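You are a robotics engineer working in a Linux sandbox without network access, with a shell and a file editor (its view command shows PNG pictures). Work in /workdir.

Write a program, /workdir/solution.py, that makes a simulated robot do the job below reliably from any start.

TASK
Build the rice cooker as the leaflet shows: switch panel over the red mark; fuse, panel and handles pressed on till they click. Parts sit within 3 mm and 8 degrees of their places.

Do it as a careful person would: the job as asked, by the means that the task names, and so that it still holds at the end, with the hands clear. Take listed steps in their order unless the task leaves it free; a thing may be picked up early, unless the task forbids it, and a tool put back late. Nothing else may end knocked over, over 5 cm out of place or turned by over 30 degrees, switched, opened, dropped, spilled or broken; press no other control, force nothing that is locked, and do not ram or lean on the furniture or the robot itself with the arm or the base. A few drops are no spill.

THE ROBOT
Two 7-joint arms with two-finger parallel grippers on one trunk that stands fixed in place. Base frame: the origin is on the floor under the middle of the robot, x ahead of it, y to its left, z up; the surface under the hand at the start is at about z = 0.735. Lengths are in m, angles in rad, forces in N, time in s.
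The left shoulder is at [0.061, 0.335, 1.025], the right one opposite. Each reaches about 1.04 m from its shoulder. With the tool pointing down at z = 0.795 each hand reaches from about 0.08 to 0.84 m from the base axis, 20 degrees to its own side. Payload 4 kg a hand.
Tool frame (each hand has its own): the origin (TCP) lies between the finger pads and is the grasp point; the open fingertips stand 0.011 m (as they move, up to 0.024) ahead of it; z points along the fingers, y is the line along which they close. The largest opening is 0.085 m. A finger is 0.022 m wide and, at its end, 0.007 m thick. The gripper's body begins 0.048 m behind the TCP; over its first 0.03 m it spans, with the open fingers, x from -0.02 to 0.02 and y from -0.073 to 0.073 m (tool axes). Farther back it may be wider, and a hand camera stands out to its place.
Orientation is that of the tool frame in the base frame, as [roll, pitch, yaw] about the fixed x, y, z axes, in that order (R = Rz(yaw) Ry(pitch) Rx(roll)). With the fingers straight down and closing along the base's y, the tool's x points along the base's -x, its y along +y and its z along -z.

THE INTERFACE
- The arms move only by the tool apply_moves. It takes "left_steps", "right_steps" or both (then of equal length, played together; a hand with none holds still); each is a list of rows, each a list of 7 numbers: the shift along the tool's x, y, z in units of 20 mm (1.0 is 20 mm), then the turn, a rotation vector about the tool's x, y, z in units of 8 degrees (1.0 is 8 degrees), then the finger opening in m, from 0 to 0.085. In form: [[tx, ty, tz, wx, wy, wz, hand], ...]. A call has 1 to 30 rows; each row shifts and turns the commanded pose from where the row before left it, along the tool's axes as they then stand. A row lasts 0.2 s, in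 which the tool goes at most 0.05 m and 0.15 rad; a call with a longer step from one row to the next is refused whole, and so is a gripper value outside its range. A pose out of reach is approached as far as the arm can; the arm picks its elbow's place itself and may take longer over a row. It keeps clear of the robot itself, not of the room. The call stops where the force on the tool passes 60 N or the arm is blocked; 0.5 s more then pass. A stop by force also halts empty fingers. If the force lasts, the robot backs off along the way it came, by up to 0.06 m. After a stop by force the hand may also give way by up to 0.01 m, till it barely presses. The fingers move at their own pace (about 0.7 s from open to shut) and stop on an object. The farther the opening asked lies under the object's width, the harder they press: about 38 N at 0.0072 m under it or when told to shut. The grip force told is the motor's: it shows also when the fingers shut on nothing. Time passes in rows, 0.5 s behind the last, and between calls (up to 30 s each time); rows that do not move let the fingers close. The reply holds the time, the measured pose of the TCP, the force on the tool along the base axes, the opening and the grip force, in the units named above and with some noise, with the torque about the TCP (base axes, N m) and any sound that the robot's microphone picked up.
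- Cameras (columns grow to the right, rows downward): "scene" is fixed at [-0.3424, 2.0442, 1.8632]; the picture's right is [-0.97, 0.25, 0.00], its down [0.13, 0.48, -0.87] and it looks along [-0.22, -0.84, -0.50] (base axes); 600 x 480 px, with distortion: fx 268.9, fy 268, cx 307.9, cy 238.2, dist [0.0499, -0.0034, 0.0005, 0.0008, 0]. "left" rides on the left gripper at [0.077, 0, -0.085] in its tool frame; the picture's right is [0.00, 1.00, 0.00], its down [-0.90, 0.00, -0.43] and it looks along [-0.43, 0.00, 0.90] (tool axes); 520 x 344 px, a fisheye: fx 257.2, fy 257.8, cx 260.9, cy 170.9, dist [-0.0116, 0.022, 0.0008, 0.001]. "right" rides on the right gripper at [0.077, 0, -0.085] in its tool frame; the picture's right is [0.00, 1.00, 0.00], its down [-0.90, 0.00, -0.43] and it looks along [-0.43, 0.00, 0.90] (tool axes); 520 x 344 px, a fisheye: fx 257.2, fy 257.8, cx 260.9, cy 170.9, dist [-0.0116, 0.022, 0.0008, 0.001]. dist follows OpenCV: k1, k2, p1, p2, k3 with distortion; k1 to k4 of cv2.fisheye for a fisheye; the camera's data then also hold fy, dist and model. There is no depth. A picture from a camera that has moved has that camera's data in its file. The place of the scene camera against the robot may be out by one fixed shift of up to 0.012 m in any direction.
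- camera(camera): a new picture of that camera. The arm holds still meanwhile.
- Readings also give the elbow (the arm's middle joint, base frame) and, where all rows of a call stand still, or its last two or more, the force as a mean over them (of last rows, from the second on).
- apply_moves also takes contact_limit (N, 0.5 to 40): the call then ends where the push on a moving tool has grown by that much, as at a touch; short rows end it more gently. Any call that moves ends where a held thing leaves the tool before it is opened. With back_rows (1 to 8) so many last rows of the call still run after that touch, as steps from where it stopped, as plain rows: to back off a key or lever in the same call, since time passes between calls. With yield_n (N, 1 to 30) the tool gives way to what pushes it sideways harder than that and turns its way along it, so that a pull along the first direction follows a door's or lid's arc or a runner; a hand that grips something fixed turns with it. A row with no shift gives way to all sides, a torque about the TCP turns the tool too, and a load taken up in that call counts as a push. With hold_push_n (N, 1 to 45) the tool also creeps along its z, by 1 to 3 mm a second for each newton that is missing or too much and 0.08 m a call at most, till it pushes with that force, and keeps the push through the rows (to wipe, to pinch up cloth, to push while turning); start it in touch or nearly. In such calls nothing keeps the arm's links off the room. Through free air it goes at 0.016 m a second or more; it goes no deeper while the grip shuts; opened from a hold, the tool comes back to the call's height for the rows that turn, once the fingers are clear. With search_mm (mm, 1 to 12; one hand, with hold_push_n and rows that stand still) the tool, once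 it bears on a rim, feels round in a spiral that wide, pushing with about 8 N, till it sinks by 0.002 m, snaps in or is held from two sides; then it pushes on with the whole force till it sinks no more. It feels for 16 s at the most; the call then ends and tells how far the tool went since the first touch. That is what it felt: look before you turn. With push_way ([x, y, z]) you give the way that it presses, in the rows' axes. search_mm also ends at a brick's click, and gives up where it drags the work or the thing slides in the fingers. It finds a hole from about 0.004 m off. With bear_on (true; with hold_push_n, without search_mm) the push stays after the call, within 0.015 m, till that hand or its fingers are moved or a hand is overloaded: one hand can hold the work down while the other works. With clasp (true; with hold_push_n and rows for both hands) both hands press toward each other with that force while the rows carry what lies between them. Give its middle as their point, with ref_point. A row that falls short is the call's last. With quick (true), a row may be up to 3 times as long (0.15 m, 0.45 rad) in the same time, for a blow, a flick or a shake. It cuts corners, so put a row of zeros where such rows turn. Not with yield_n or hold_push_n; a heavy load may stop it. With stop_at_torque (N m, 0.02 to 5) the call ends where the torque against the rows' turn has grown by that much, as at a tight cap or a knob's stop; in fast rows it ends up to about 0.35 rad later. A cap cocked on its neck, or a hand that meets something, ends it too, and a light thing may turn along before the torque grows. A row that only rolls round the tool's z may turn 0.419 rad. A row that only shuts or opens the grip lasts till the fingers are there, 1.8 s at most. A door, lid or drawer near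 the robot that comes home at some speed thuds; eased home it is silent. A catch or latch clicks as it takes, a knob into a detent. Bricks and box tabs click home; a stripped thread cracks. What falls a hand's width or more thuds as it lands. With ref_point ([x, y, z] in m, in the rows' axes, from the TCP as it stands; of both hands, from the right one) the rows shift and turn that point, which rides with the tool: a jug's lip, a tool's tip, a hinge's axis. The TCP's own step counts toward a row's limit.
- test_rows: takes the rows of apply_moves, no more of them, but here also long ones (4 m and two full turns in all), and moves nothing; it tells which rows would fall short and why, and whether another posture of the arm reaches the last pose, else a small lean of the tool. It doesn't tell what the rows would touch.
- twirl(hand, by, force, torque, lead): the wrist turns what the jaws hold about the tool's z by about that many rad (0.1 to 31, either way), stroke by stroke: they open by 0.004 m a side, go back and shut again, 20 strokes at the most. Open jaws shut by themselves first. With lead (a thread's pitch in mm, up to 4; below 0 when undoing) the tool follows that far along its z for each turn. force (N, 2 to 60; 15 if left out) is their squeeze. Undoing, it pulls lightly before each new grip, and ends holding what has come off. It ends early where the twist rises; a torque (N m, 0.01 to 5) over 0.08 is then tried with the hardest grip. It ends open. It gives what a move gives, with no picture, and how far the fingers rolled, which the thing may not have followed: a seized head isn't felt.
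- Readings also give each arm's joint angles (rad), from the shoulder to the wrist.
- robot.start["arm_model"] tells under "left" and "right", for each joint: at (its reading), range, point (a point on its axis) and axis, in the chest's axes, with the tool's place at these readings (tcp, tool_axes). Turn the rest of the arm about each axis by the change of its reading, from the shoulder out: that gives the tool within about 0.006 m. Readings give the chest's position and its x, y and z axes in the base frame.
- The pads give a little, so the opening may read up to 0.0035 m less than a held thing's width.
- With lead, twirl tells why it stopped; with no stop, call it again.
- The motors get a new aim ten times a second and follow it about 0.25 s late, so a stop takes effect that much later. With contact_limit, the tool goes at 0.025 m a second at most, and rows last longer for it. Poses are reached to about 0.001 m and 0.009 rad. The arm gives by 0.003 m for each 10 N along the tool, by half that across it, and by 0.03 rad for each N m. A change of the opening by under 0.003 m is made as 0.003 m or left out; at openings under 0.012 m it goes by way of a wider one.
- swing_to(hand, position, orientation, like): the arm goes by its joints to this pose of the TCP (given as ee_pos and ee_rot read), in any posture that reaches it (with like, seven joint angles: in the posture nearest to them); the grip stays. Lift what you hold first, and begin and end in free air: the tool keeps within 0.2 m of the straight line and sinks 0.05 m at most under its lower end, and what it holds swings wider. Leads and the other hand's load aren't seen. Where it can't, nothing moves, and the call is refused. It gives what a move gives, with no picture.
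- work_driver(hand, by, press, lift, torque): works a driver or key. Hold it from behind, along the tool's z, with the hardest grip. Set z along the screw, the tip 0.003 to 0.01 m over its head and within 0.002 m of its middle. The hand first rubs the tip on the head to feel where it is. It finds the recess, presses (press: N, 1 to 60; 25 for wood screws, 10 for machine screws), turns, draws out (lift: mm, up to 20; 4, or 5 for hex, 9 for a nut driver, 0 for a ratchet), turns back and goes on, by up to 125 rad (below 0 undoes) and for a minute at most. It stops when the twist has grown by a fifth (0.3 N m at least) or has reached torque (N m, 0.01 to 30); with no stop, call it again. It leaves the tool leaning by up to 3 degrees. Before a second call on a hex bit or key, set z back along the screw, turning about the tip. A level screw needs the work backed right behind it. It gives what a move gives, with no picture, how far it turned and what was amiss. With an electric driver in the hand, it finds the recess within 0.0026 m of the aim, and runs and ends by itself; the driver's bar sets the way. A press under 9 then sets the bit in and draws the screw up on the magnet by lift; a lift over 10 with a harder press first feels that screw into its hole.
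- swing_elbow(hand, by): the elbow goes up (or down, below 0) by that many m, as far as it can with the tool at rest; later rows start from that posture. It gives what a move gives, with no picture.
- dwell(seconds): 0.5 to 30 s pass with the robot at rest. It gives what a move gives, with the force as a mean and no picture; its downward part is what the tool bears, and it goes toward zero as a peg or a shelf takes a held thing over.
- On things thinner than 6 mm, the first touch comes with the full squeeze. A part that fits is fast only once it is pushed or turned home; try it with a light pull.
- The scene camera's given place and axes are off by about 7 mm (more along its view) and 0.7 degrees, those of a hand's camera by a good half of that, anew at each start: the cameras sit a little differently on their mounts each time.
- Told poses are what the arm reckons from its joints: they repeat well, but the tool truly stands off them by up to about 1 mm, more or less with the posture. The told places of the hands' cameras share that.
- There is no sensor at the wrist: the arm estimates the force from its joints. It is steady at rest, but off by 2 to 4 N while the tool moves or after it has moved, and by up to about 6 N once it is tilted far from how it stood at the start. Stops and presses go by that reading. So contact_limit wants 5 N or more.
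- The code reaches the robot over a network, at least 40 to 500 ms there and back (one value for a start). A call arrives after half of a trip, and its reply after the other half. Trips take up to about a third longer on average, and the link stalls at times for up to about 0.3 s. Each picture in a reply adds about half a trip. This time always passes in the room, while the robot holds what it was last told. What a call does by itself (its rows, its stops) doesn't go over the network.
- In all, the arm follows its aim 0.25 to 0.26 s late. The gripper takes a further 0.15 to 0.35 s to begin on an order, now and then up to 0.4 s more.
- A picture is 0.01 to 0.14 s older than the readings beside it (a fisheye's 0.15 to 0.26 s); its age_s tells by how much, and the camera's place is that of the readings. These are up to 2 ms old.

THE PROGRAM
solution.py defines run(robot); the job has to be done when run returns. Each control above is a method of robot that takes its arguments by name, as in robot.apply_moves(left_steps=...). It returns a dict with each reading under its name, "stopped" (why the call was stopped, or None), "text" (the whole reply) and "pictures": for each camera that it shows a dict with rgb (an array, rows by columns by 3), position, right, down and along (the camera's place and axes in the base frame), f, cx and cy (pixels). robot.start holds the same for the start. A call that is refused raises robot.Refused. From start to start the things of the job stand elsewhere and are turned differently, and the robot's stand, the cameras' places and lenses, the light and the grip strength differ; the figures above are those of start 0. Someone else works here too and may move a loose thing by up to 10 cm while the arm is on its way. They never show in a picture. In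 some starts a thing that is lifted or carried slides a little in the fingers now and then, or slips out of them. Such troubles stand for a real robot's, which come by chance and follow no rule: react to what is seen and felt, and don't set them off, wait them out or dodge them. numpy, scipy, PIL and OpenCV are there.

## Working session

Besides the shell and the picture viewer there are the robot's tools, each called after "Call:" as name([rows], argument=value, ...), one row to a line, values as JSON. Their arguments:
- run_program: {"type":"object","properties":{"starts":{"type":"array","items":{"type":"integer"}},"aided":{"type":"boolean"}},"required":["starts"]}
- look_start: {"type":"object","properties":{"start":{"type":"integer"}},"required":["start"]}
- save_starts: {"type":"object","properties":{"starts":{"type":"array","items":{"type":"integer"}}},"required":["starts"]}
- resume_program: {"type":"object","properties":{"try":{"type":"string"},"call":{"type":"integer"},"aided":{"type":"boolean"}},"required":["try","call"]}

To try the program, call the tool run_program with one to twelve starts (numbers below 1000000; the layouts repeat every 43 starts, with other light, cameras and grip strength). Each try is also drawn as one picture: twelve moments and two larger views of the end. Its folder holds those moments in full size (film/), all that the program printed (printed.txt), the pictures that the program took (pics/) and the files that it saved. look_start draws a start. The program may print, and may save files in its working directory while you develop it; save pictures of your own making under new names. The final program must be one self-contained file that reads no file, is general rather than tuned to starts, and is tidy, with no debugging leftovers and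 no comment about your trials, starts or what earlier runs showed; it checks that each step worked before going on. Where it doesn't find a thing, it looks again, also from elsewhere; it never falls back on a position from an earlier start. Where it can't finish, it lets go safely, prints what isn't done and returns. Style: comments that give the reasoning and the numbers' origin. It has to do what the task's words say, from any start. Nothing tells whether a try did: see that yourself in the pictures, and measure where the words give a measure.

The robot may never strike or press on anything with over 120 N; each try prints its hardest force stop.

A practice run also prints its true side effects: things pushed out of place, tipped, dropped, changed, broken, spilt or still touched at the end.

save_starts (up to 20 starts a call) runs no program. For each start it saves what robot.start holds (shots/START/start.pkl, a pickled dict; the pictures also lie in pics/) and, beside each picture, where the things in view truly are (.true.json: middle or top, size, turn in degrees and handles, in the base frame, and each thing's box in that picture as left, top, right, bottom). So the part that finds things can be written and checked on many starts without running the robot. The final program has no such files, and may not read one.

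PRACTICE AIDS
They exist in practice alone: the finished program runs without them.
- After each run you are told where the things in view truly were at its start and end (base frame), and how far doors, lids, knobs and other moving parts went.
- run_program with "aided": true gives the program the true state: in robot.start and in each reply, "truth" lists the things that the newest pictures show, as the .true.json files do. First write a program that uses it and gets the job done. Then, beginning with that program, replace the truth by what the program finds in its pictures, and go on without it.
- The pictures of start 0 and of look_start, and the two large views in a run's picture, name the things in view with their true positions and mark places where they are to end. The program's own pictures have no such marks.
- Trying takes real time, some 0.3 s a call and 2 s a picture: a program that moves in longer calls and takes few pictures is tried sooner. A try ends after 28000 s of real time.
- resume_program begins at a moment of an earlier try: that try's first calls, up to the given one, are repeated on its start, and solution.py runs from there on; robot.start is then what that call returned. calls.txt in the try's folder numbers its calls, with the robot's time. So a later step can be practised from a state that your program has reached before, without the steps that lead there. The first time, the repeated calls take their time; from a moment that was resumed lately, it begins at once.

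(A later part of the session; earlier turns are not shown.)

```bash
cd /workdir && cat src/p5_job.py
```

```text
# ---------------------------------------------------------------- the job

class Step:
    """A part's seat in the frame of its host, from how far above it is lined up, and how far it
    has to slide down by itself because the fingers cannot follow (all in mm)."""

    def __init__(self, kind, host, x=0, y=0, z=0, degrees=0, hover=28, drop=0, clicks=False):
        self.kind, self.host, self.clicks = kind, host, clicks
        self.seat = frame(np.array([x, y, z]) * MM, turn(degrees * DEG * Z))
        self.hover, self.drop = hover * MM, drop * MM


# The order of the leaflet.
STEPS = [
    *[Step(POST, BASE, *pin, 8) for pin in PIN_CIRCLE],
    Step(FUSE, BASE, *SOCKET, 8, clicks=True),
    Step(LEVER, BASE, z=8, hover=32),
    Step(SPRING, BASE, z=16),
    Step(PLATE, BASE, z=19.7),
    Step(SENSOR, BASE, z=28, drop=5),
    Step(SHELL, BASE, z=16, hover=40),
    *[Step(HANDLE, SHELL, side * SIDE_BLADE, 0, SIDE_LEDGE + 2.3, 90, clicks=True) for side in (1, -1)],
    Step(PANEL, SHELL, 0, -FRONT_BLADE, FRONT_LEDGE + 2, hover=32, clicks=True),
    Step(POT, SHELL, z=23, hover=90, drop=6),
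    Step(LID, SHELL, z=105, hover=45),
]

# Where the right hand looks from (x and y from the mat's middle in mm, heading in degrees);
# the left hand does so in mirror image. Every part shows in three or more pictures of a round.
LOOKOUTS = [[(-140, -195, 90), (10, 5, 90), (-70, -45, 180), (10, -175, 270)],
            [(-200, -100, 140), (-40, -230, 170), (70, -90, 225), (-150, -20, 250)]]
GIVE = 0.9 * MM                               # of the pads, while they press a part on something
HOME = 4.2 * MM     # the arm backs off a touch by up to 3 mm; the shallowest seat is 6 mm deep
# Where a part is tried if it stays on the rim of its seat: along the tool's x and y, nearest
# first, in three rounds. The seats have 0.5 mm of play or more, so a grid of 0.9 mm finds them.
GRID = sorted((0.9 * MM * np.array([x, y]) for x in range(-3, 4) for y in range(-2, 3) if x * x + 2 * y * y < 10),
              key=np.linalg.norm)
TRIALS = [GRID[:1], GRID[:9], GRID[9:]]
# The task allows 3 mm. The errors of plate, shell, pot and lid add up, so each gets a quarter.
SEATED, CENTRED = 2.6 * MM, 0.75 * MM
NEAR = 9 * MM                                 # a part that is nearer to its seat may be in it
TRIES = 7                                     # for each step


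def nearest_seat(thing, step, host):
    """Of the poses in which the thing sits right, the one nearest to its own; in the host's frame."""
    return min((step.seat @ alike for alike in step.kind.alike),
               key=lambda seat: apart(host.pose @ seat, thing.pose)[1])


class Job:
    def __init__(self, robot):
        self.left, self.right = self.hands = [Hand(robot, side) for side in ("left", "right")]
        self.bench = Bench(self.hands)
        self.planner = Planner(self.bench)
        self.rounds = 0

    def all(self, kind):
        return [thing for thing in self.bench.things if thing.kind is kind]

    def the(self, kind):
        if not self.all(kind):
            raise Trouble(f"the {kind.name} is not in sight")
        return self.all(kind)[0]

    def around(self, thing):
        return self.bench.besides(thing) + self.bench.furniture

    def steps_left(self):
        return [step for step in STEPS if not any(thing.step is step for thing in self.bench.things)]

    # ------------------------------------------------------------ getting about

    def travel(self, hand, goal):
        # Near a joint's limit the robot can still help itself with its elbow.
        for spare in (SPARE, 0.05, -0.3):
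            way = self.bench.way(hand, hand.aim, hand.angles, goal, max(hand.asked, hand.opening),
                                 hand.load, hand.hold, spare)
            if way:
                break
        else:
            raise Trouble(f"the {hand.side} hand has no clear way")
        for leg in way[0]:
            hand.play(leg)

    def park(self, hand):
        if apart(hand.aim, self.bench.home(hand))[0] > 10 * MM:
            self.travel(hand, self.bench.home(hand))

    def use(self, hand):
        """Only one hand is over the work at a time."""
        self.park(self.left if hand is self.right else self.right)

    def approach(self, hand, goal, opening):
        """Bring an empty hand down to the goal, after a look from above, and take a picture."""
        self.use(hand)
        hand.asked = opening
        self.travel(hand, hand.chain.drawn_in(raised(goal, max(BENCH_Z + OVER_ALL - goal[2, 3], 0))))
        self.check_loose_things(hand.look())
        self.travel(hand, goal)
        hand.play([hand.aim] * 2)
        return hand.look()

    # ------------------------------------------------------------ looking over the bench

    def find_bench(self):
        """The blue mat tells where the work lies; the hands rise until they see enough of it."""
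        for _ in range(3):
            mat = find_mat([hand.shot for hand in self.hands])
            if mat is not None:
                return self.bench.furnish(mat)
            for hand in self.hands:
                hand.ease_to(hand.chain.drawn_in(raised(hand.aim, 60 * MM)))
                hand.look()
        raise Trouble("the work mat is not in sight")

    def look_around(self):
        shots = []
        for hand, side in ((self.right, 1), (self.left, -1)):
            self.use(hand)
            hand.lift_elbow()
            hand.asked = OPEN
            for x, y, heading in LOOKOUTS[self.rounds % len(LOOKOUTS)]:
                self.travel(hand, hand.chain.drawn_in(self.bench.above(x, side * y, 240, side * heading)))
                shots.append(hand.look())
        self.rounds += 1
        return shots

    def take_stock(self):
        """Look over the whole bench: forget what is no longer in its place, find what is missing.
        While something stays missing, more pictures are taken from elsewhere."""
        bench, shots = self.bench, []
        if not bench.furniture:
            self.find_bench()
            shots = [hand.shot for hand in self.hands]
        for enough in (CERTAIN, CONVINCING):
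            shots += self.look_around()
            if not bench.things:
                pads = [find_pads(hand.eye, shots) for hand in self.hands]
                for kind in LARGE:
                    bench.things += candidates(kind, 1, bench.mat, shots, self.around(None))
                calibrate(bench.things, shots, bench.furniture, pads)
                bench.furnish(find_mat(shots))
            bench.things = [thing for thing in bench.things if self.still_there(thing, shots)]
            for kind in COUNTS:
                if len(self.all(kind)) < COUNTS[kind]:
                    self.search(kind, shots, enough)
            if len(bench.things) == sum(COUNTS.values()):
                return

    def still_there(self, thing, shots):
        """What is built so far stays in the model. Its outermost part tells where it stands."""
        built = thing.host or any(other.host is thing for other in self.bench.things)
        outermost = thing.kind is (SHELL if any(shell.host for shell in self.all(SHELL)) else BASE)
        if built and not outermost:
            return True
        slack = 10 if built else 3
        fit = settle(thing, nearest(shots, thing, 5), self.around(thing), slack * MM, slack * DEG)
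        print("   still", thing.kind.name, np.round(fit, 2))  #dev
        return built or fit.share > CERTAIN

    def search(self, kind, shots, enough):
        """Find the missing parts of this kind: those that fit best, if they fit well enough."""
        others, mat, step = self.around(None), self.bench.mat, self.steps_left()[0]
        found = list(candidates(kind, COUNTS[kind] - len(self.all(kind)) + 1, mat, shots, others))
        for thing in found if kind in LARGE else []:
            find_heading(thing, shots, others)
        seated = []
        if self.rounds > 1:                               # it may have been dropped over the work
            for carrier in others:
                if carrier.kind in FLOORS and kind not in LARGE:
                    found += candidates(kind, 2, mat, shots, others, carrier)
            seated = [Thing(kind, host.pose @ step.seat) for host in self.all(step.host) if kind is step.kind]
        shares = {thing: settle(thing, nearest(shots, thing, 5), others, 3 * MM).share for thing in found + seated}
        print("  search", kind.name, [(round(shares[t], 2), *np.round(t.middle / MM).astype(int).tolist()) for t in sorted(shares, key=shares.get)[:-5:-1]]) if self.rounds > 1 else 0  #dev
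        for thing in sorted(shares, key=shares.get, reverse=True):
            if (len(self.all(kind)) < COUNTS[kind] and shares[thing] > (CERTAIN if thing in seated else enough)
                    and (thing in seated or not any(collide(thing, other) for other in self.bench.things))):
                self.bench.things.append(thing)
                found_note(thing, shares[thing])  #dev

    def check_loose_things(self, shot):
        """Someone may have moved a part into the hand's way; it is then missing from its place."""
        seen = []  #dev
        for thing in self.bench.things:
            points = carry(thing.pose, thing.kind.core)
            if (thing.host is None and np.linalg.norm(thing.middle - shot.place) < 0.25 + 2 * thing.kind.reach
                    and shot.shows(points, self.around(thing)).mean() > (0.4 if thing.kind in LARGE else 0.9)):
                with supposing(thing, thing.pose):
                    fit = refine([thing], [shot], self.around(thing), ON_BENCH / 2)
                seen.append(f"{thing.kind.name.split()[-1]} {fit.share:.2f}/{fit.count}")  #dev
                if fit.count > 30 and fit.share < CONVINCING / 2:
                    raise Trouble(f"the {thing.kind.name} is not where it was")
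        print("  check", ", ".join(x for x in seen if float(x.split()[1][:4]) < 0.6), f"({len(seen)})")  #dev

    # ------------------------------------------------------------ looking closely

    def look_at(self, thing, normal):
        """A picture of a small thing's face with this normal, as close and as square as can be;
        or None. The hand stands beside the line of sight."""
        points = carry(thing.pose, thing.kind.skin)
        points = points[points @ normal > (points @ normal).max() - 2 * MM]
        views = [(unit(np.r_[polar(1, bearing), slope]), bearing * DEG, distance * MM + thing.kind.reach)
                 for bearing in range(0, 360, 20) for slope in (0.85, 1.4) for distance in (115, 145, 180, 230)]
        hands = sorted(self.hands, key=lambda hand: np.linalg.norm(hand.aim[:3, 3] - thing.middle))
        for out, bearing, distance in sorted(views, key=lambda view: -view[0] @ normal / view[2]):
            for hand, twist, lean in itertools.product(hands, (45, -45, 85, -85), (15, 0)):
                axes = tool_axes(bearing + twist * DEG, lean * DEG * unit(np.cross(Z, out)))
                tool = frame(thing.middle + distance * out - axes @ CAMERA, axes)
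                if (out @ normal > 0.45 and hand.chain.leeway(tool) > 0
                        and hand.shot.imagined_at(tool, OPEN).shows(points, self.around(thing)).mean() > 0.95
                        and self.bench.gap(hand, [tool], hand_balls(OPEN)) > 10 * MM
                        and self.bench.way(hand, hand.aim, hand.angles, tool, OPEN)):
                    return self.approach(hand, tool, OPEN)
        return None

    def look_down(self, thing, heading):
        """A picture from above with all of a large thing's rim in it; or None."""
        for hand, aside in itertools.product((self.right, self.left), (0, 30, -30, 60, -60)):
            axes = tool_axes((heading + aside) * DEG)
            tool = frame(carry(thing.pose, thing.kind.high * Z) + axes @ (-20 * MM, 0, -90 * MM), axes)
            if hand.chain.leeway(tool) > 0 and self.bench.way(hand, hand.aim, hand.angles, tool, OPEN):
                return self.approach(hand, tool, OPEN)
        return None

    def read_faces(self, thing):
        """Look at a block from the sides that may bear its marks until it is clear how it lies.
        If it stays unclear, the likelier pose stands, and it is read again after its next move."""
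        normals = [side * thing.pose[:3, :3] @ mark.normal for mark in thing.kind.marks for side in (1, -1)]
        sightings = []
        for normal in sorted(normals, key=lambda normal: (abs(normal[2]) > 0.5, normal[0])):
            shot = None if thing.faces_known else self.look_at(thing, normal)
            if shot:
                self.locate(thing, shot)
                sightings.append((shot, thing.middle))
                thing.faces_known = read_faces(thing, sightings, self.around(thing)) > 0.5
                print("  faces", thing.faces_known, faces_truth(thing))  #dev

    def locate(self, thing, shot):
        """Fit a loose thing to a close picture."""
        before, others = thing.pose, self.around(thing)
        fit = settle(thing, [shot], others, 8 * MM, 8 * DEG)
        if apart(thing.pose, before)[0] > 5 * MM:         # the best fit may lie farther on
            fit = settle(thing, [shot], others, 12 * MM, 20 * DEG)
        note("loose", thing, fit, before, shot)  #dev
        if fit.count < PLENTY / 2:                        # a neighbour hides it
            thing.pose = before
        elif not borne_out(thing, fit, [shot], others):
            thing.pose = before
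            raise Trouble(f"the {thing.kind.name} is not where it was")

    def refit_host(self, host, shot):
        """Fit the part that takes the next one; it slides easily on the mat."""
        before, shifts = host.pose, np.arange(-12, 12.1, 1.2) * MM
        fit = refit(host, shot, self.around(host), np.r_[2 * MM, 2 * MM, 0, 0, 0, 1 * DEG],
                    {0: shifts, 1: shifts, 5: np.arange(-6, 7, 1.5) * DEG})
        note("host", host, fit, before, shot)  #dev
        if fit.share < CONVINCING or fit.count < PLENTY / 2:
            host.pose = before
            if fit.count > PLENTY:                        # else the load hides it
                raise Trouble(f"the {host.kind.name} is not where it was")

    def refit_load(self, hand, shot):
        """A large load may have swung or slid in its grip. A small one is mostly hidden by the
        fingers, but they centre it."""
        thing, axes = hand.load, shot.tool[:3, :3]
        before = thing.pose = shot.tool @ hand.hold
        if thing.kind not in LARGE:
            note("load", thing, refine([thing], [shot], self.around(thing), np.r_[0, 0.7 * MM, 0, 0, 0, 0.7 * DEG], axes, reaches=(3, 2, 1.5)), before, shot, axes)  #dev
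            thing.pose = before  #dev
            return
        spans = {2: np.arange(-2, 11) * MM, 4: np.arange(-9, 10, 3) * DEG,
                 5: [0] if thing.kind.round else np.arange(-10, 11, 2) * DEG}
        doubt = np.r_[1.5 * MM, 1 * MM, 1.5 * MM, 2 * DEG, 2 * DEG, 1 * DEG]
        fit = refit(thing, shot, self.around(thing), doubt, spans, axes)
        note("load", thing, fit, before, shot, axes)  #dev
        if fit.share < CONVINCING:
            thing.pose = before
            raise Trouble(f"the {thing.kind.name} is not in the fingers as it was taken")
        hand.hold = inverse(shot.tool) @ thing.pose

    def slide(self, hand, shot):
        """How far the load seems to have slid down between the pads."""
        thing, held = hand.load, shot.tool @ hand.hold
        with supposing(thing, held):
            sweep(thing, [shot], self.around(thing), {2: np.arange(0, -thing.kind.bite - MM / 2, -MM)})
            print("  slide", round((held[2, 3] - thing.pose[2, 3]) / MM))  #dev
            return held[2, 3] - thing.pose[2, 3]

    def sits(self, thing, host, seat, shot):
        """Whether the picture shows the thing in its seat. Seen at a slant, a part that has stayed
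        too high seems shifted as well. The spring's coils never give a clean outline."""
        self.refit_host(host, shot)
        thing.pose = host.pose @ seat
        doubt = np.r_[2 * MM, 2 * MM, 0, 0, 0, 0 if thing.kind.round else 3 * DEG]
        shifts = np.arange(-6, 6.1, 1.2) * MM
        fit = refit(thing, shot, self.around(thing), doubt, {0: shifts, 1: shifts})
        note("seat", thing, fit, host.pose @ seat, shot)  #dev
        off, twist = apart(thing.pose, host.pose @ seat)
        return fit.share > (CONVINCING if thing.kind is SPRING else CERTAIN) and off < SEATED and twist < 6 * DEG

    # ------------------------------------------------------------ taking and giving

    def take(self, move):
        thing, hand, grip = move.thing, move.hand, move.grip
        self.locate(thing, self.approach(hand, raised(thing.pose @ grip.pose, HOVER), grip.opening))
        pick = thing.pose @ grip.pose
        if self.bench.gap(hand, [pick], hand_balls(grip.opening), thing) < -2 * MM:
            raise Trouble(f"the {thing.kind.name} lies too near its neighbour for this grip")
        hand.ease_to(raised(pick, 30 * MM))
        hand.sink_to(pick[2, 3], 3 * MM)
        if hand.stopped:
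            raise Trouble(f"the fingers met something over the {thing.kind.name}")
        hand.grip(grip.width - 8 * MM)
        hand.width, hand.origin = grip.width, thing.pose
        if not hand.holds():
            raise Trouble(f"the fingers did not close on the {thing.kind.name}")
        hand.load, hand.hold = thing, inverse(hand.pose) @ raised(thing.pose, GIVE)
        hand.hold[1, 3] -= (hand.hold @ grip.pose)[1, 3]  # the fingers have centred it
        hand.ease_to(raised(pick, 20 * MM), 4 * MM)
        self.refit_load(hand, hand.look())

    def let_go(self, hand):
        thing, hand.load = hand.load, None
        hand.grip(hand.opening + thing.kind.release)
        closing = hand.aim[:3, 1]                         # the fingers rise along their pads
        hand.ease_to(frame(HOVER * unit(Z - closing * closing[2])) @ hand.aim)
        if self.bench.gap(hand, [hand.aim], hand_balls(OPEN), thing) > 5 * MM:
            hand.grip(OPEN)

    def lower(self, hand, goal):
        """Lower the load slowly, so that the parts' chamfers have time to guide it.
        Returns how far it stays above the goal."""
        height = (goal @ inverse(hand.hold))[2, 3]
        hand.sink_to(height - GIVE, 1.1 * MM)
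        print("  lower", round((hand.pose[2, 3] - height) / MM, 1), bool(hand.stopped))  #dev
        return hand.pose[2, 3] - height

    def set_down(self, hand, goal):
        thing = hand.load
        self.travel(hand, raised(goal @ inverse(hand.hold), HOVER))
        hand.play([hand.aim] * 2)
        self.refit_load(hand, hand.look())
        hand.ease_to(raised(goal @ inverse(hand.hold), 14 * MM))
        self.lower(hand, goal)
        self.let_go(hand)
        thing.pose = goal
        self.locate(thing, hand.look())

    def shift(self, move):
        tell(move, False)  #dev
        self.take(move)
        self.set_down(move.hand, move.goal)

    def insert(self, hand, step, host, seat):
        """Line the load up over its seat and lower it until it is home. The chamfers are too
        blunt to guide a gripped part, so where it stays on the rim it is lifted and tried aside."""
        def over_seat(height):
            return raised(host.pose @ seat @ inverse(hand.hold), step.drop + height)

        self.travel(hand, over_seat(step.hover))
        hand.clicked = False
        for trials in TRIALS:
            hand.ease_to(over_seat(step.hover))
            shot = hand.look()
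            self.refit_load(hand, shot)
            self.refit_host(host, shot)
            slide = 0 if trials is TRIALS[0] else self.slide(hand, shot)
            height = step.hover - 4 * MM
            for trial in trials:
                hand.ease_to(frame(hand.aim[:3, :2] @ trial * (1, 1, 0)) @ over_seat(height))
                left = self.lower(hand, raised(host.pose @ seat, step.drop))
                if left < HOME + slide or hand.clicked:
                    print("  trial", np.round(trial / MM, 1)) if trials is not TRIALS[0] else 0  #dev
                    return
                height = left + 3 * MM
                hand.ease_to(raised(hand.aim, 3 * MM), 3 * MM)
            hand.ease_to(raised(hand.aim, 7 * MM), 3 * MM)
        raise Trouble(f"the {step.kind.name} does not go into its seat")

    def press_home(self, hand):
        """Press ever harder until it clicks; such catches take up to 30 N."""
        for force in (14, 18, 22, 27, 32, 38):
            if not hand.clicked:
                hand.push(force)
                print("  push", force, hand.clicked)  #dev
        if not hand.clicked:
            raise Trouble(f"the {hand.load.kind.name} does not click")

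    def seat(self, move, step, host):
        tell(move, True)  #dev
        thing, hand = move.thing, move.hand
        seat = inverse(host.pose) @ raised(move.goal, -step.drop)
        if host.kind is SHELL:                            # once in the hand, the part hides its seat
            above = raised(move.goal @ move.grip.pose, HOVER)
            self.refit_host(host, self.approach(hand, above, move.grip.opening))
        self.take(move)
        self.insert(hand, step, host, seat)
        if step.clicks:
            self.press_home(hand)
        self.let_go(hand)
        thing.pose = host.pose @ seat
        if step.clicks:
            return True
        return self.sits(thing, host, seat, hand.look()) and step.kind not in (POT, LID)

    def shove(self, thing, way, length):
        """Push a seated thing this far with the side of the shut fingers."""
        def start():
            place = (radius - PAD - run_up) * way + (height + tip_ahead(0)) * Z
            return frame(thing.pose[:3, 3] + place, tool_axes(heading))

        (radius, height), run_up, along = SHOVES[thing.kind], 6 * MM, np.arctan2(way[1], way[0])
        for heading, hand in itertools.product((along, along + np.pi), (self.right, self.left)):
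            if self.planner.visit(hand, hand.aim, hand.angles, start(), HOVER, 0) is not None:
                self.refit_host(thing, self.approach(hand, raised(start(), HOVER), 0))
                hand.ease_to(raised(start(), HOVER))
                hand.sink_to(start()[2, 3], 3 * MM)
                if not hand.stopped:
                    hand.ease_to(frame((run_up + length) * way) @ start(), 1.5 * MM)
                    hand.ease_to(start())
                hand.ease_to(raised(start(), HOVER))
                return

    def offset(self, thing, guide):
        """The level way from the thing's axis to the guide's. It is taken from two opposite
        sides, so that the errors of the camera and of the model's heights cancel."""
        ways = []
        for heading in (90, -90):
            shot = self.look_down(thing, heading)
            if shot:
                self.refit_host(guide, shot)
                self.refit_host(thing, shot)
                ways.append((guide.pose - thing.pose)[:3, 3] * (1, 1, 0))
        if not ways:
            raise Trouble(f"the {thing.kind.name} cannot be seen from above")
        print("  centre", thing.kind.name, *np.round(np.array(ways)[:, :2] / MM, 1), np.round(np.mean(ways, axis=0)[:2] / MM, 1))  #dev
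        return np.mean(ways, axis=0)

    def centre(self, thing, guide):
        """Push a thing that has play in its seat onto the guide's axis. Returns how far it stays off."""
        off, lost = self.offset(thing, guide), 0.5 * MM   # so much of a push goes into the arm's give
        for _ in range(4):
            if np.linalg.norm(off) > CENTRED:
                way = unit(off)
                self.shove(thing, way, np.linalg.norm(off) + lost)
                off = self.offset(thing, guide)
                lost = np.clip(lost + 0.6 * off @ way, -MM, 2.5 * MM)
        return np.linalg.norm(off)

    # ------------------------------------------------------------ the steps

    def make_way_for_shell(self, seat):
        """The shell in its seat may bar the way to a handle or the panel: fetch those forward now."""
        for thing in self.all(HANDLE) + self.all(PANEL):
            self.read_faces(thing)
            for _ in range(3):
                with supposing(self.the(SHELL), seat):
                    if self.planner.liftable(thing, ROOMY):
                        break
                move = next(self.planner.set_downs(thing, thing.pose[:3, :3]), None) or self.planner.clearing(thing)
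                if move:
                    self.shift(move)

    def mount(self, step):
        host = self.the(step.host)
        if step.kind is SHELL:
            self.make_way_for_shell(host.pose @ step.seat)
        loose = [thing for thing in self.all(step.kind) if thing.host is None]
        if not loose:
            raise Trouble(f"the {step.kind.name} is not in sight")
        thing = min(loose, key=lambda thing: np.linalg.norm(thing.middle - carry(host.pose, step.seat[:3, 3])))
        if step.kind is POT and apart(thing.pose, host.pose @ step.seat)[0] > NEAR:
            snapshot(self, step)  #dev
            self.centre(host, self.the(PLATE))            # the pot will hide the plate
        for _ in range(8):
            snapshot(self, step)  #dev
            if self.advance(thing, step, host):
                thing.host, thing.step = host, step
                thing.pose = host.pose @ nearest_seat(thing, step, host)
                return
        raise Trouble(f"the {thing.kind.name} cannot be brought into position")

    def advance(self, thing, step, host):
        """Do the next thing that brings a part to its seat. Returns whether it is there."""
        for hand in self.hands:
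            hand.lift_elbow()
        seat = nearest_seat(thing, step, host)
        if apart(thing.pose, host.pose @ seat)[0] < NEAR and not step.clicks:
            if step.kind in (POT, LID):
                return self.centre(thing, host) < 2 * CENTRED
            # A second opinion, from elsewhere.
            shot = self.look_down(thing, 90) if step.kind in LARGE else self.look_at(thing, Z)
            if shot and self.sits(thing, host, seat, shot):
                return True
        self.read_faces(thing)
        seats = [raised(host.pose @ step.seat @ alike, step.drop) for alike in step.kind.alike]
        move = self.planner.next_move(thing, seats, step.hover)
        if any(move.goal is seat for seat in seats):
            return self.seat(move, step, host)
        self.shift(move)
        return False

    def stand_clear(self, hand):
        """After a mishap: put back what the hand still holds, let go, and rise straight up."""
        thing = hand.load
        if thing and hand.holds():
            put = hand.origin @ inverse(hand.hold)
            self.travel(hand, raised(put, HOVER))
            hand.sink_to(put[2, 3] - 3 * MM, 2 * MM)
            self.let_go(hand)
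            thing.pose = hand.origin
        elif thing:
            self.bench.things.remove(thing)
            hand.load = None
        elif hand.opening > hand.asked + MM:              # the fingers are shut on something
            hand.grip(hand.opening + 6 * MM)
        if hand.aim[2, 3] < BENCH_Z + OVER_ALL:
            hand.ease_to(hand.chain.drawn_in(raised(hand.aim, HOVER)))

    def build(self, mishaps):
        """Work through the leaflet. After a mishap the bench is looked over anew."""
        troubles, sure = Counter(), bool(self.bench.things)
        while self.steps_left() and troubles[self.steps_left()[0]] < TRIES:
            step = self.steps_left()[0]
            try:
                if not sure:
                    for hand in self.hands:
                        self.stand_clear(hand)
                    self.take_stock()
                    sure = True
                else:
                    self.mount(step)
            except mishaps as mishap:
                print(f"{mishap}; looking again")
                troubles[step] += 1
                sure = False

    def withdraw(self, mishaps):
        """Leave the work with empty hands, well clear of it."""
        for hand in self.hands:
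            with suppress(*mishaps):
                self.stand_clear(hand)
            if hand.load:                                 # no way back: set it down right here
                with suppress(*mishaps):
                    hand.sink_to(BENCH_Z, 2 * MM)
                    self.let_go(hand)
        for hand in sorted(self.hands, key=lambda hand: -hand.aim[2, 3]) if self.bench.furniture else []:
            with suppress(*mishaps):
                self.park(hand)


def run(robot):
    job, mishaps = Job(robot), (Trouble, robot.Refused)
    job.build(mishaps)
    job.withdraw(mishaps)
    left = [step.kind.name for step in job.steps_left()]
    print("Not mounted: " + ", ".join(left) if left else "The rice cooker is built.")
```

```bash
cd /workdir && cat src/p2_vision.py src/p2b_find.py
```

```text
# ---------------------------------------------------------------- pictures

def sample(image, pixels, mode=cv2.INTER_LINEAR):
    return cv2.remap(image, pixels.astype(np.float32), None, mode, borderMode=cv2.BORDER_REPLICATE)


class Eye:
    """What is learnt about one hand's camera: how it really sits, and its colour cast."""

    def __init__(self):
        self.error = np.zeros(6)      # shift and turn, in the camera's own axes
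        self.gain = np.ones(3)


class Shot:
    """One fisheye picture of a hand camera."""

    def __init__(self, picture, eye, opening):
        self.picture, self.eye, self.rgb, self.lens = picture, eye, picture["rgb"], picture["dist"]
        self.focal = np.array([picture["f"], picture["fy"]])
        self.centre = np.array([picture["cx"], picture["cy"]])
        axes = np.array([picture["right"], picture["down"], picture["along"]]).T
        self.told = frame(picture["position"], Rotation.from_matrix(axes).as_matrix())
        self.tool = self.told @ inverse(frame(CAMERA, CAMERA_AXES))
        self.screens = [] if opening is None else hand_screens(opening)

    def imagined_at(self, tool, opening):
        """The same camera at another pose of the tool, to tell what would be in sight there."""
        shot = copy.copy(self)
        shot.tool, shot.told, shot.screens = tool, tool @ frame(CAMERA, CAMERA_AXES), hand_screens(opening)
        return shot

    @property
    def pose(self):
        return self.told @ frame(self.eye.error[:3], turn(self.eye.error[3:]))

    @property
    def place(self):
        return self.pose[:3, 3]

    @cached_property
    def _light(self):
        """The square root evens out the contrast of edges in light and in shadow."""
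        return cv2.GaussianBlur(np.sqrt(self.rgb.astype(np.float32) / 255 + 0.01), (0, 0), 0.6)

    @cached_property
    def _yellow(self):
        """The spring's coils glitter all over; only its hue shows where it ends."""
        _, green, blue = cv2.split(cv2.GaussianBlur(np.float32(self.rgb * self.eye.gain + 10), (0, 0), 0.6))
        return np.dstack([0.3 * np.clip(np.log(green / blue), 0.05, 0.6)] * 3)

    def tones(self, kind):
        """The picture in which to look for the edges of this kind of part."""
        return self._yellow if kind.colour == "gold" else self._light

    def _stretch(self, angle):
        return 1 + sum(k * angle ** (2 * i + 2) for i, k in enumerate(self.lens))

    def project(self, points):
        local = carry(inverse(self.pose), points)
        off_axis = np.hypot(local[..., 0], local[..., 1]) + 1e-12
        angle = np.minimum(np.arctan2(off_axis, local[..., 2]), 1.6)
        return self.centre + self.focal * local[..., :2] * (angle * self._stretch(angle) / off_axis)[..., None]

    def rays(self, pixels):
        flat = (pixels - self.centre) / self.focal
        angle = stretched = np.linalg.norm(flat, axis=-1)
        for _ in range(4):
            angle = stretched / self._stretch(angle)
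        local = np.concatenate([unit(flat) * np.sin(angle)[..., None], np.cos(angle)[..., None]], -1)
        return local @ self.pose[:3, :3].T

    def covers(self, pixels):
        """The picture's corners are black from 1.05 focal lengths on."""
        size = np.array(self.rgb.shape[1::-1])
        return (np.all((pixels > 4) & (pixels < size - 5), axis=-1)
                & (np.linalg.norm((pixels - self.centre) / self.focal, axis=-1) < 1.02))

    def free_run(self, rays, things):
        """How far the rays go before they meet the hand or one of the things."""
        eye, local = carry(inverse(self.tool), self.place), rays @ self.tool[:3, :3]
        return np.min([box.hit(eye, local) for box in self.screens]
                      + [thing.hit(self.place, rays) for thing in things], axis=0)

    def open_view(self, things):
        """A mask of the picture: 1 where neither the hand nor one of the things is in the way."""
        shape = self.rgb.shape[1::-1]
        grid = np.stack(np.meshgrid(*[np.arange(1.5, size, 4) for size in shape]), -1)
        pixels = grid.reshape(-1, 2)
        free = self.covers(pixels) & np.isinf(self.free_run(self.rays(pixels), things))
        return cv2.resize(free.reshape(grid.shape[:2]).astype(np.float32), shape)

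    def shows(self, points, things):
        length = np.linalg.norm(points - self.place, axis=1)
        return (self.covers(self.project(points))
                & (self.free_run(unit(points - self.place), things) > length - 0.5 * MM))

    def edges_of(self, thing, others):
        """The thing's edge samples that should be in sight, in its own frame."""
        eye = carry(inverse(thing.pose), self.place)
        edges = np.vstack([thing.kind.edges] + [tube.flanks(eye) for tube in thing.kind.flanked])
        return edges[self.shows(carry(thing.pose, edges[:, :3]), [thing, *others])]

    def outline(self, pose, edges):
        """Pixels of the edge samples, and their normals (inward) in the picture."""
        pixels = self.project(carry(pose, edges[:, :3]))
        along = unit(self.project(carry(pose, edges[:, :3] + 0.1 * MM * edges[:, 3:6])) - pixels)
        return pixels, np.c_[along[:, 1], -along[:, 0]]

    def colour_at(self, points):
        return sample(self.rgb, self.project(points)[None])[0] * self.eye.gain


# ---------------------------------------------------------------- fitting a part's pose to its edges

FAINT = 0.025       # a step in tone over one pixel that stands clear of the cameras' grain

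# The task gives about 4 mm, more along the view, and 0.4 degrees for a hand camera's mount.
MOUNT_DOUBT = np.r_[3 * MM, 3 * MM, 5 * MM, [0.4 * DEG] * 3]

Fit = namedtuple("Fit", "share count")    # the share of the visible edge samples that were found
CONVINCING, CERTAIN = 0.4, 0.6            # a bare mat shows 0.1, a part in full light 0.8
PLENTY = 50                               # fewer samples than this may fit by chance
CLOSE = (5, 4, 3, 2, 1.5)                 # search widths in pixels for a close picture


def edge_strength(steps, polarity):
    """The strength of steps in tone (last axis: colours), nil where they go the wrong way."""
    wrong = polarity * steps.sum(-1) < 0
    return np.where(wrong, 0, np.linalg.norm(steps, axis=-1))


def snap(tones, pixels, normals, polarity, reach):
    """The strongest edge within reach of each pixel along its normal: offset and strength."""
    offsets = np.arange(-reach - 0.75, reach + 0.76, 0.25)
    path = pixels[:, None] + offsets[:, None] * normals[:, None]
    sideways = 0.7 * normals[:, None, ::-1] * (1, -1)
    profile = sum(sample(tones, path + k * sideways, cv2.INTER_CUBIC) for k in (-1, 0, 1)) / 3
    strength = edge_strength(profile[:, 4:] - profile[:, :-4], polarity[:, None])
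    before, at, after = strength[:, :-2], strength[:, 1:-1], strength[:, 2:]
    offsets = offsets[3:-3]
    # Only true peaks count, and of two alike the nearer one.
    rank = np.where((at >= before) & (at > after), at, 0) * np.exp(-0.5 * (offsets / reach) ** 2)
    best = np.arange(len(pixels)), rank.argmax(1)
    bend = before[best] - 2 * at[best] + after[best] - 1e-9
    shift = np.clip(0.5 * (before[best] - after[best]) / bend, -1, 1)
    return offsets[best[1]] + 0.25 * shift, np.where(rank[best] > 0, at[best], 0)


def sweep(thing, shots, others, spans, axes=np.eye(3)):
    """Move the thing to the best of a grid of poses. spans: {degree of freedom: values}."""
    steps = np.zeros((np.prod([len(values) for values in spans.values()]), 6))
    steps[:, list(spans)] = list(itertools.product(*spans.values()))
    score = np.zeros(len(steps))
    turns, group = np.unique(steps[:, 3:], axis=0, return_inverse=True)
    for shot in shots:
        smooth = cv2.GaussianBlur(shot.tones(thing.kind), (0, 0), 0.7)
        slopes = [cv2.Sobel(smooth, -1, 1 - i, i, scale=1 / 8) for i in range(2)]
        for index, rotation in enumerate(turns):
            turned = Thing(thing.kind, nudged(thing.pose, np.r_[0, 0, 0, rotation], axes, thing.middle))
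            edges = shot.edges_of(turned, others)
            if len(edges) == 0:
                continue
            members = group.ravel() == index
            _, normals = shot.outline(turned.pose, edges)
            pixels = shot.project(carry(turned.pose, edges[:, :3]) + (steps[members, :3] @ axes.T)[:, None])
            slope = sum(sample(slopes[i], pixels) * normals[:, i, None] for i in range(2))
            strength = edge_strength(slope, edges[:, 6])
            # A blank surface scores about 0.25, and so must an edge that is out of sight.
            score[members] += (strength / (strength + FAINT) - 0.25).sum(1)
    thing.pose = nudged(thing.pose, steps[score.argmax()], axes, thing.middle)


def refine(things, shots, others, doubt, axes=np.eye(3), reaches=(3, 2, 1.5, 1.5), pads=()):
    """Least-squares fit of the things' poses to the edges near their outlines.

    doubt: how far off each of the six degrees of freedom (in these axes) may be; 0 holds it.
    pads: pictures of the open fingers; the mounts of these cameras are then fitted as well.
    The edges of what is mounted on a thing count as its own."""
    riders = [other for other in others if other.host in things]
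    pairs = [(shot, thing, [other for other in things + others if other is not thing])
             for shot in shots for thing in things + riders]
    pairs += [(shot, Thing(PADS, shot.tool), []) for shot in pads]
    eyes = [shot.eye for shot in pads]
    starts, errors = [(thing.pose, thing.middle) for thing in things], [eye.error for eye in eyes]
    scale = np.array([doubt] * len(things) + [MOUNT_DOUBT] * len(eyes), float)
    free = np.nonzero(scale)

    def adopt(values):
        steps = np.zeros(scale.shape)
        steps[free] = values * scale[free]
        for thing, (start, pivot), step in zip(things, starts, steps):
            thing.pose = nudged(start, step, axes, pivot)
        for eye, error, step in zip(eyes, errors, steps[len(things):]):
            eye.error = error + step

    def misses():
        return np.concatenate([((shot.project(carry(thing.pose, points)) - found) * normals).sum(1)
                               for shot, thing, points, found, normals in matches])

    values = np.zeros(len(free[0]))
    for reach in reaches:
        matches, strengths, worths = [], [], []
        for shot, thing, screens in pairs:
            edges = shot.edges_of(thing, screens)
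            if len(edges):
                pixels, normals = shot.outline(thing.pose, edges)
                offset, strength = snap(shot.tones(thing.kind), pixels, normals, edges[:, 6], reach)
                matches.append((shot, thing, edges[:, :3], pixels + offset[:, None] * normals, normals))
                strengths.append(strength)
                # The pads alone are free of the arm's error of up to 1 mm, which a whole picture shares.
                worths.append(np.full(len(edges), 100 if thing.kind is PADS else 1))
        if not matches:
            return Fit(0, 0)
        strength, miss, slopes = np.concatenate(strengths), misses(), []
        for probe in np.eye(len(values)) * 1e-3:
            adopt(values + probe)
            slopes.append((misses() - miss) / 1e-3)
        slopes, change = np.reshape(slopes, (len(values), len(miss))).T, np.zeros(len(values))
        for _ in range(5):
            # Neighbouring samples err together, so each counts as good to one pixel only.
            weight = np.concatenate(worths) * strength ** 2 / (strength ** 2 + (2 * FAINT) ** 2)
            weight = weight / (1 + ((miss + slopes @ change) / (reach / 3)) ** 2)
            change = -np.linalg.solve(slopes.T * weight @ slopes + np.eye(len(values)),
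                                      slopes.T @ (weight * miss) + values)
        values = values + change
        adopt(values)
    return Fit(np.mean((np.abs(misses()) < 1.1) & (strength > FAINT)), len(strength))


def settle(thing, shots, others, shift=6 * MM, swing=6 * DEG):
    """Fit a thing that rests on something level and is within shift and swing of its pose."""
    kind = thing.kind
    upright_round = kind.round and abs(thing.pose[2, 2]) > 0.9
    slides = np.linspace(-shift, shift, 2 * int(np.ceil(shift / (1.2 * MM))) + 1)
    swings = np.linspace(-swing, swing, 2 * int(np.ceil(swing * kind.reach / (2.5 * MM))) + 1)
    sweep(thing, shots, others, {0: slides, 1: slides, 5: [0] if upright_round else swings})
    return refine([thing], shots, others, (3 * MM, 3 * MM, 0, 0, 0, 0 if upright_round else 5 * DEG))


def refit(thing, shot, others, doubt, spans, axes=np.eye(3)):
    """Fit a thing to a close picture: from its pose, and in case it has slid, from the best of
    a grid of poses (see sweep). That second fit counts only if it is clearly the better one."""
    start = thing.pose
    near, near_pose = refine([thing], [shot], others, doubt, axes, CLOSE), thing.pose
    thing.pose = start
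    sweep(thing, [shot], others, spans, axes)
    wide = refine([thing], [shot], others, doubt, axes, CLOSE)
    if wide.share > max(near.share + 0.04, CERTAIN) and wide.count > PLENTY:
        return wide
    thing.pose = near_pose
    return near


# ---------------------------------------------------------------- finding things

class Area:
    """A grid of level places, for pictures redrawn as if from straight above."""

    def __init__(self, low, high, cell):
        self.cell = cell
        self.places = np.stack(np.meshgrid(*map(np.arange, low, high, (cell, cell))), -1)

    def pixels(self, shot, z):
        """Where the shot shows each place at that height (worked out coarsely, then spread)."""
        shape = self.places.shape[1::-1]
        coarse = cv2.resize(self.places, (shape[0] // 3, shape[1] // 3))
        return cv2.resize(shot.project(np.dstack([coarse, np.full(coarse.shape[:2], z)])), shape)


MAT_COLOUR = np.array([98, 122, 140])         # every camera's colours are scaled to show it so


def find_mat(shots):
    """The pose of the blue mat, or None; the cameras' colour casts are set by it."""
    area = Area((0.1, -0.9), (1.1, 0.7), 5 * MM)
    votes, colours = np.zeros(area.places.shape[:2], np.float32), {shot.eye: [] for shot in shots}
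    for shot in shots:
        pixels = area.pixels(shot, BENCH_Z)
        rgb = sample(cv2.GaussianBlur(shot.rgb, (0, 0), 1), pixels)
        red, green, blue = np.moveaxis(np.log(rgb + 4.0), -1, 0)
        seen = (sample(shot.open_view([]), pixels) > 0.5) & (rgb[..., 1] > 70)
        # Whatever the cast, the mat is the bluest large thing; wood is 0.6 less blue in the log.
        blueness = blue - red - np.percentile((blue - red)[seen], 95)
        mat = seen & (blueness > -0.13)
        votes += mat.astype(float) - (seen & (blueness < -0.5))
        colours[shot.eye].append(rgb[mat])
    for eye, seen in colours.items():
        eye.gain = MAT_COLOUR / np.median(np.vstack(seen), axis=0)
    best, pose = 0.25, None                   # a quarter of the mat must have been seen
    offsets = np.stack(np.meshgrid(*[np.arange(-80, 81) * area.cell] * 2), -1)
    for heading in np.arange(-20, 21) * DEG:
        inside = np.all(np.abs(offsets @ turn(heading * Z)[:2, :2]) < MAT_HALF, axis=-1)
        score = cv2.filter2D(votes, -1, np.float32(inside / inside.sum()), borderType=cv2.BORDER_CONSTANT)
        if score.max() > best:
            place = area.places[np.unravel_index(score.argmax(), score.shape)]
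            best, pose = score.max(), frame((*place, BENCH_Z), turn(heading * Z))
    return pose


def has_colour(thing, shots, others):
    """Whether the pictures show the thing's colour where it is thought to be."""
    points, seen = carry(thing.pose, thing.kind.core), []
    for shot in shots:
        shown = shot.shows(points, others)
        if shown.mean() > 0.3:
            seen.append(np.median(shot.colour_at(points[shown]), axis=0))
    if not seen:
        return False
    red, green, blue = np.median(seen, axis=0) + 4
    grey = 0.75 < red / green < 1.35 and 0.8 < green / blue < 1.3
    return {"dark": grey and green < 125, "pale": grey and green > 85, "red": red > 1.6 * green,
            "orange": red > 1.1 * green > 1.3 * blue, "gold": green > 1.1 * blue}[thing.kind.colour]


def borne_out(thing, fit, shots, others):
    """A fair fit needs the right colour as well. A good one does not: glare can bleach a part."""
    return fit.share > CERTAIN or fit.share > CONVINCING and has_colour(thing, shots, others)


def edge_field(kind, area, shots, masks, z):
    """The edges that lie at this height, as vectors of twice their direction, so that light
    and dark sides count alike. Edges at other heights do not line up between the pictures."""
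    total, weight = 0, 0.7
    for shot, mask in zip(shots, masks):
        pixels = area.pixels(shot, z)
        tones = sample(shot.tones(kind), pixels)
        dx, dy = (cv2.Sobel(tones, -1, 1 - i, i, scale=1 / 8) for i in range(2))
        field = np.dstack([cv2.transform(part, np.ones((1, 3))) for part in (dx * dx - dy * dy, 2 * dx * dy)])
        field /= (cv2.magnitude(*cv2.split(field)) + FAINT ** 2)[..., None]
        # A picture counts less from 0.3 m on, where its pixels grow larger than the grid's.
        square = ((area.places - shot.place[:2]) ** 2).sum(-1) + (shot.place[2] - z) ** 2
        seen = np.float32(sample(mask, pixels) * np.minimum(1, 0.3 ** 2 / square))[..., None]
        total, weight = total + field * seen, weight + seen
    return cv2.GaussianBlur(total / weight, (0, 0), 0.8)


def likely_places(kind, rest, area, floor, shots, masks):
    """Scores and poses in the area at which the part's upper outline matches the edges best."""
    model, above = Thing(kind, resting(kind, 0, 0, 0, rest, floor)), np.array([0, 0, 100.0])
    upright = rest[2, 2] > 0.9
    edges = np.vstack([kind.edges] + [tube.flanks(100 * rest[2]) for tube in kind.flanked if not upright])
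    points, tangents = carry(model.pose, edges[:, :3]), edges[:, 3:6] @ rest.T
    upper = model.hit(above, unit(points - above)) > np.linalg.norm(points - above, axis=1) - MM
    levels = np.round(points[:, 2] / MM).astype(int)
    level = max(set(levels[upper]), key=lambda value: (levels[upper] == value).sum() + value / 5)
    chosen = upper & (np.abs(levels - level) < 2)
    field = edge_field(kind, area, shots, masks, level * MM)
    # The large parts have round outlines; their heading is looked for afterwards.
    circular = kind in LARGE or (kind.round and upright)
    headings = [0] if circular else np.arange(0, (2 if kind is LEVER else 1) * np.pi, 3 * MM / kind.reach)
    half, scores = int(kind.reach / area.cell) + 2, []
    for heading in headings:
        axes = turn(heading * Z)
        column, row = np.round(points[chosen] @ axes[:2].T / area.cell).astype(int).T + half
        doubled = 2 * np.arctan2(*(tangents[chosen] @ axes[1::-1].T).T) + np.pi
        stencil = np.zeros((2 * half + 1, 2 * half + 1, 2), np.float32)
        np.add.at(stencil, (row, column), np.c_[np.cos(doubled), np.sin(doubled)] / len(row))
        scores.append(sum(cv2.filter2D(field[..., i], -1, stencil[..., i], borderType=cv2.BORDER_CONSTANT)
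                          for i in range(2)))
    score, best = np.max(scores, axis=0), np.argmax(scores, axis=0)
    peaks = np.argwhere((score == cv2.dilate(score, np.ones((11, 11)))) & (score > 0.12))
    return [(score[peak], resting(kind, *area.places[peak], headings[best[peak]], rest, floor))
            for peak in map(tuple, peaks)]


def collide(thing, other):
    """Whether two parts would take up the same room. Large ones do not stand in one another."""
    if thing.kind in LARGE and other.kind in LARGE:
        return np.linalg.norm((thing.middle - other.middle)[:2]) < 0.1
    return other.kind in COUNTS and any(b.distance(carry(a.pose, a.kind.core)).min() < -MM
                                        for a, b in ((thing, other), (other, thing)))


def candidates(kind, count, mat, shots, others, carrier=None):
    """The likeliest things of this kind that the pictures show around the mat, or else on the
    carrier's floor: so many for each way that it can rest."""
    low, high, floor = mat[:2, 3] - 0.38, mat[:2, 3] + (0.22, 0.38), BENCH_Z
    if carrier:
        low, high = (carrier.middle[:2] + side * carrier.kind.high[0] for side in (-1, 1))
        floor = carrier.pose[2, 3] + FLOORS[carrier.kind]
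    area = Area(low, high, (2.5 if kind in LARGE else 1.5) * MM)
    masks = [shot.open_view([] if carrier else others) for shot in shots]
    for rest in kind.rests:
        places = likely_places(kind, rest, area, floor, shots, masks)
        things = (Thing(kind, pose) for _, pose in sorted(places, key=lambda place: -place[0])[:60])
        yield from itertools.islice((thing for thing in things if has_colour(thing, shots, others)
                                     and not any(collide(thing, other) for other in others)), count)


def nearest(shots, thing, count):
    """The pictures that show the thing best."""
    points = carry(thing.pose, thing.kind.core)
    return sorted(shots, key=lambda shot: -shot.shows(points, []).mean()
                  / np.linalg.norm(shot.place - thing.middle) ** 2)[:count]


def find_heading(thing, shots, others):
    if not thing.kind.round:
        sweep(thing, nearest(shots, thing, 4), others,
              {5: np.arange(0, 2 * np.pi / thing.kind.folds, 3 * DEG)})


ON_BENCH = np.array([4 * MM, 4 * MM, 0, 0, 0, 5 * DEG])


def find_pads(eye, shots):
    """The open fingers are all that stays in place from one picture to the next. Where they
    show tells roughly how the camera is shifted. Returns the picture of them alone."""
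    own = [shot for shot in shots if shot.eye is eye]
    shot = Shot({**own[0].picture, "rgb": np.mean([shot.rgb for shot in own], axis=0)}, eye, None)
    pads, axes = Thing(PADS, shot.tool), shot.told[:3, :3]
    across, along = np.arange(-12, 12.1, 0.75) * MM, np.arange(-16, 17, 2) * MM
    sweep(pads, [shot], [], {0: across, 1: across, 2: along}, axes)
    eye.error = eye.error + np.r_[(shot.tool - pads.pose)[:3, 3] @ axes, 0, 0, 0]
    return shot


def calibrate(things, shots, others, pads):
    """Fit the large parts and the cameras' mounts together. The pictures face different ways,
    so a mount's error cannot hide in the parts' places; the pads tell its shift from its turn."""
    for reaches in ((5, 4, 3), (3, 2, 1.5, 1.5)):
        for thing in things:
            find_heading(thing, shots, [other for other in things + others if other is not thing])
        fit = refine(things, shots, others, ON_BENCH, reaches=reaches, pads=pads)
    return fit


def mark_pixels(mark, pose, shot, others):
    """How many pixels the mark takes up in the picture; 0 if it is hidden or nearly edge-on."""
    points = carry(pose, np.vstack([mark.light, mark.dark]))
    toward = shot.place - points.mean(0)
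    facing = unit(toward) @ pose[:3, :3] @ mark.normal
    if facing < 0.4 or not shot.shows(points, others).all():
        return 0
    return facing * mark.size * shot.focal[0] / np.linalg.norm(toward)


def read_faces(thing, sightings, others):
    """A block's outline is the same after a half turn about any axis. Of these poses the thing
    takes the one that its marks bear out best. Returns its lead over the next different one.
    Each sighting is a picture and the middle of the block as that picture shows it."""
    kind, ranked = thing.kind, []
    for axis in (0 * X, X, Y, Z):
        turned, score = thing.pose @ nudged(np.eye(4), np.r_[0, 0, 0, np.pi * axis], np.eye(3), kind.middle), 0
        for mark, (shot, middle) in itertools.product(kind.marks, sightings):
            pose = frame(middle - thing.middle) @ turned
            pixels = mark_pixels(mark, pose, shot, others)
            if pixels > 2:
                light, dark = (shot.colour_at(carry(pose, points))[:, mark.channel] + 4
                               for points in (mark.light, mark.dark))
                contrast = np.log(np.percentile(light, 75) / np.percentile(dark, 25))
                print("    mark", axis, mark.normal, round(pixels, 1), round(contrast, 2))  #dev
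                score += min(pixels - 2, 2) * np.clip(2 * contrast / mark.contrast - 2, -1, 1)
        ranked.append((score, turned))
    ranked.sort(key=lambda entry: -entry[0])
    best, thing.pose = ranked[0]
    return best - next(score for score, pose in ranked
                       if min(apart(pose, thing.pose @ alike)[1] for alike in kind.alike) > 1)
```

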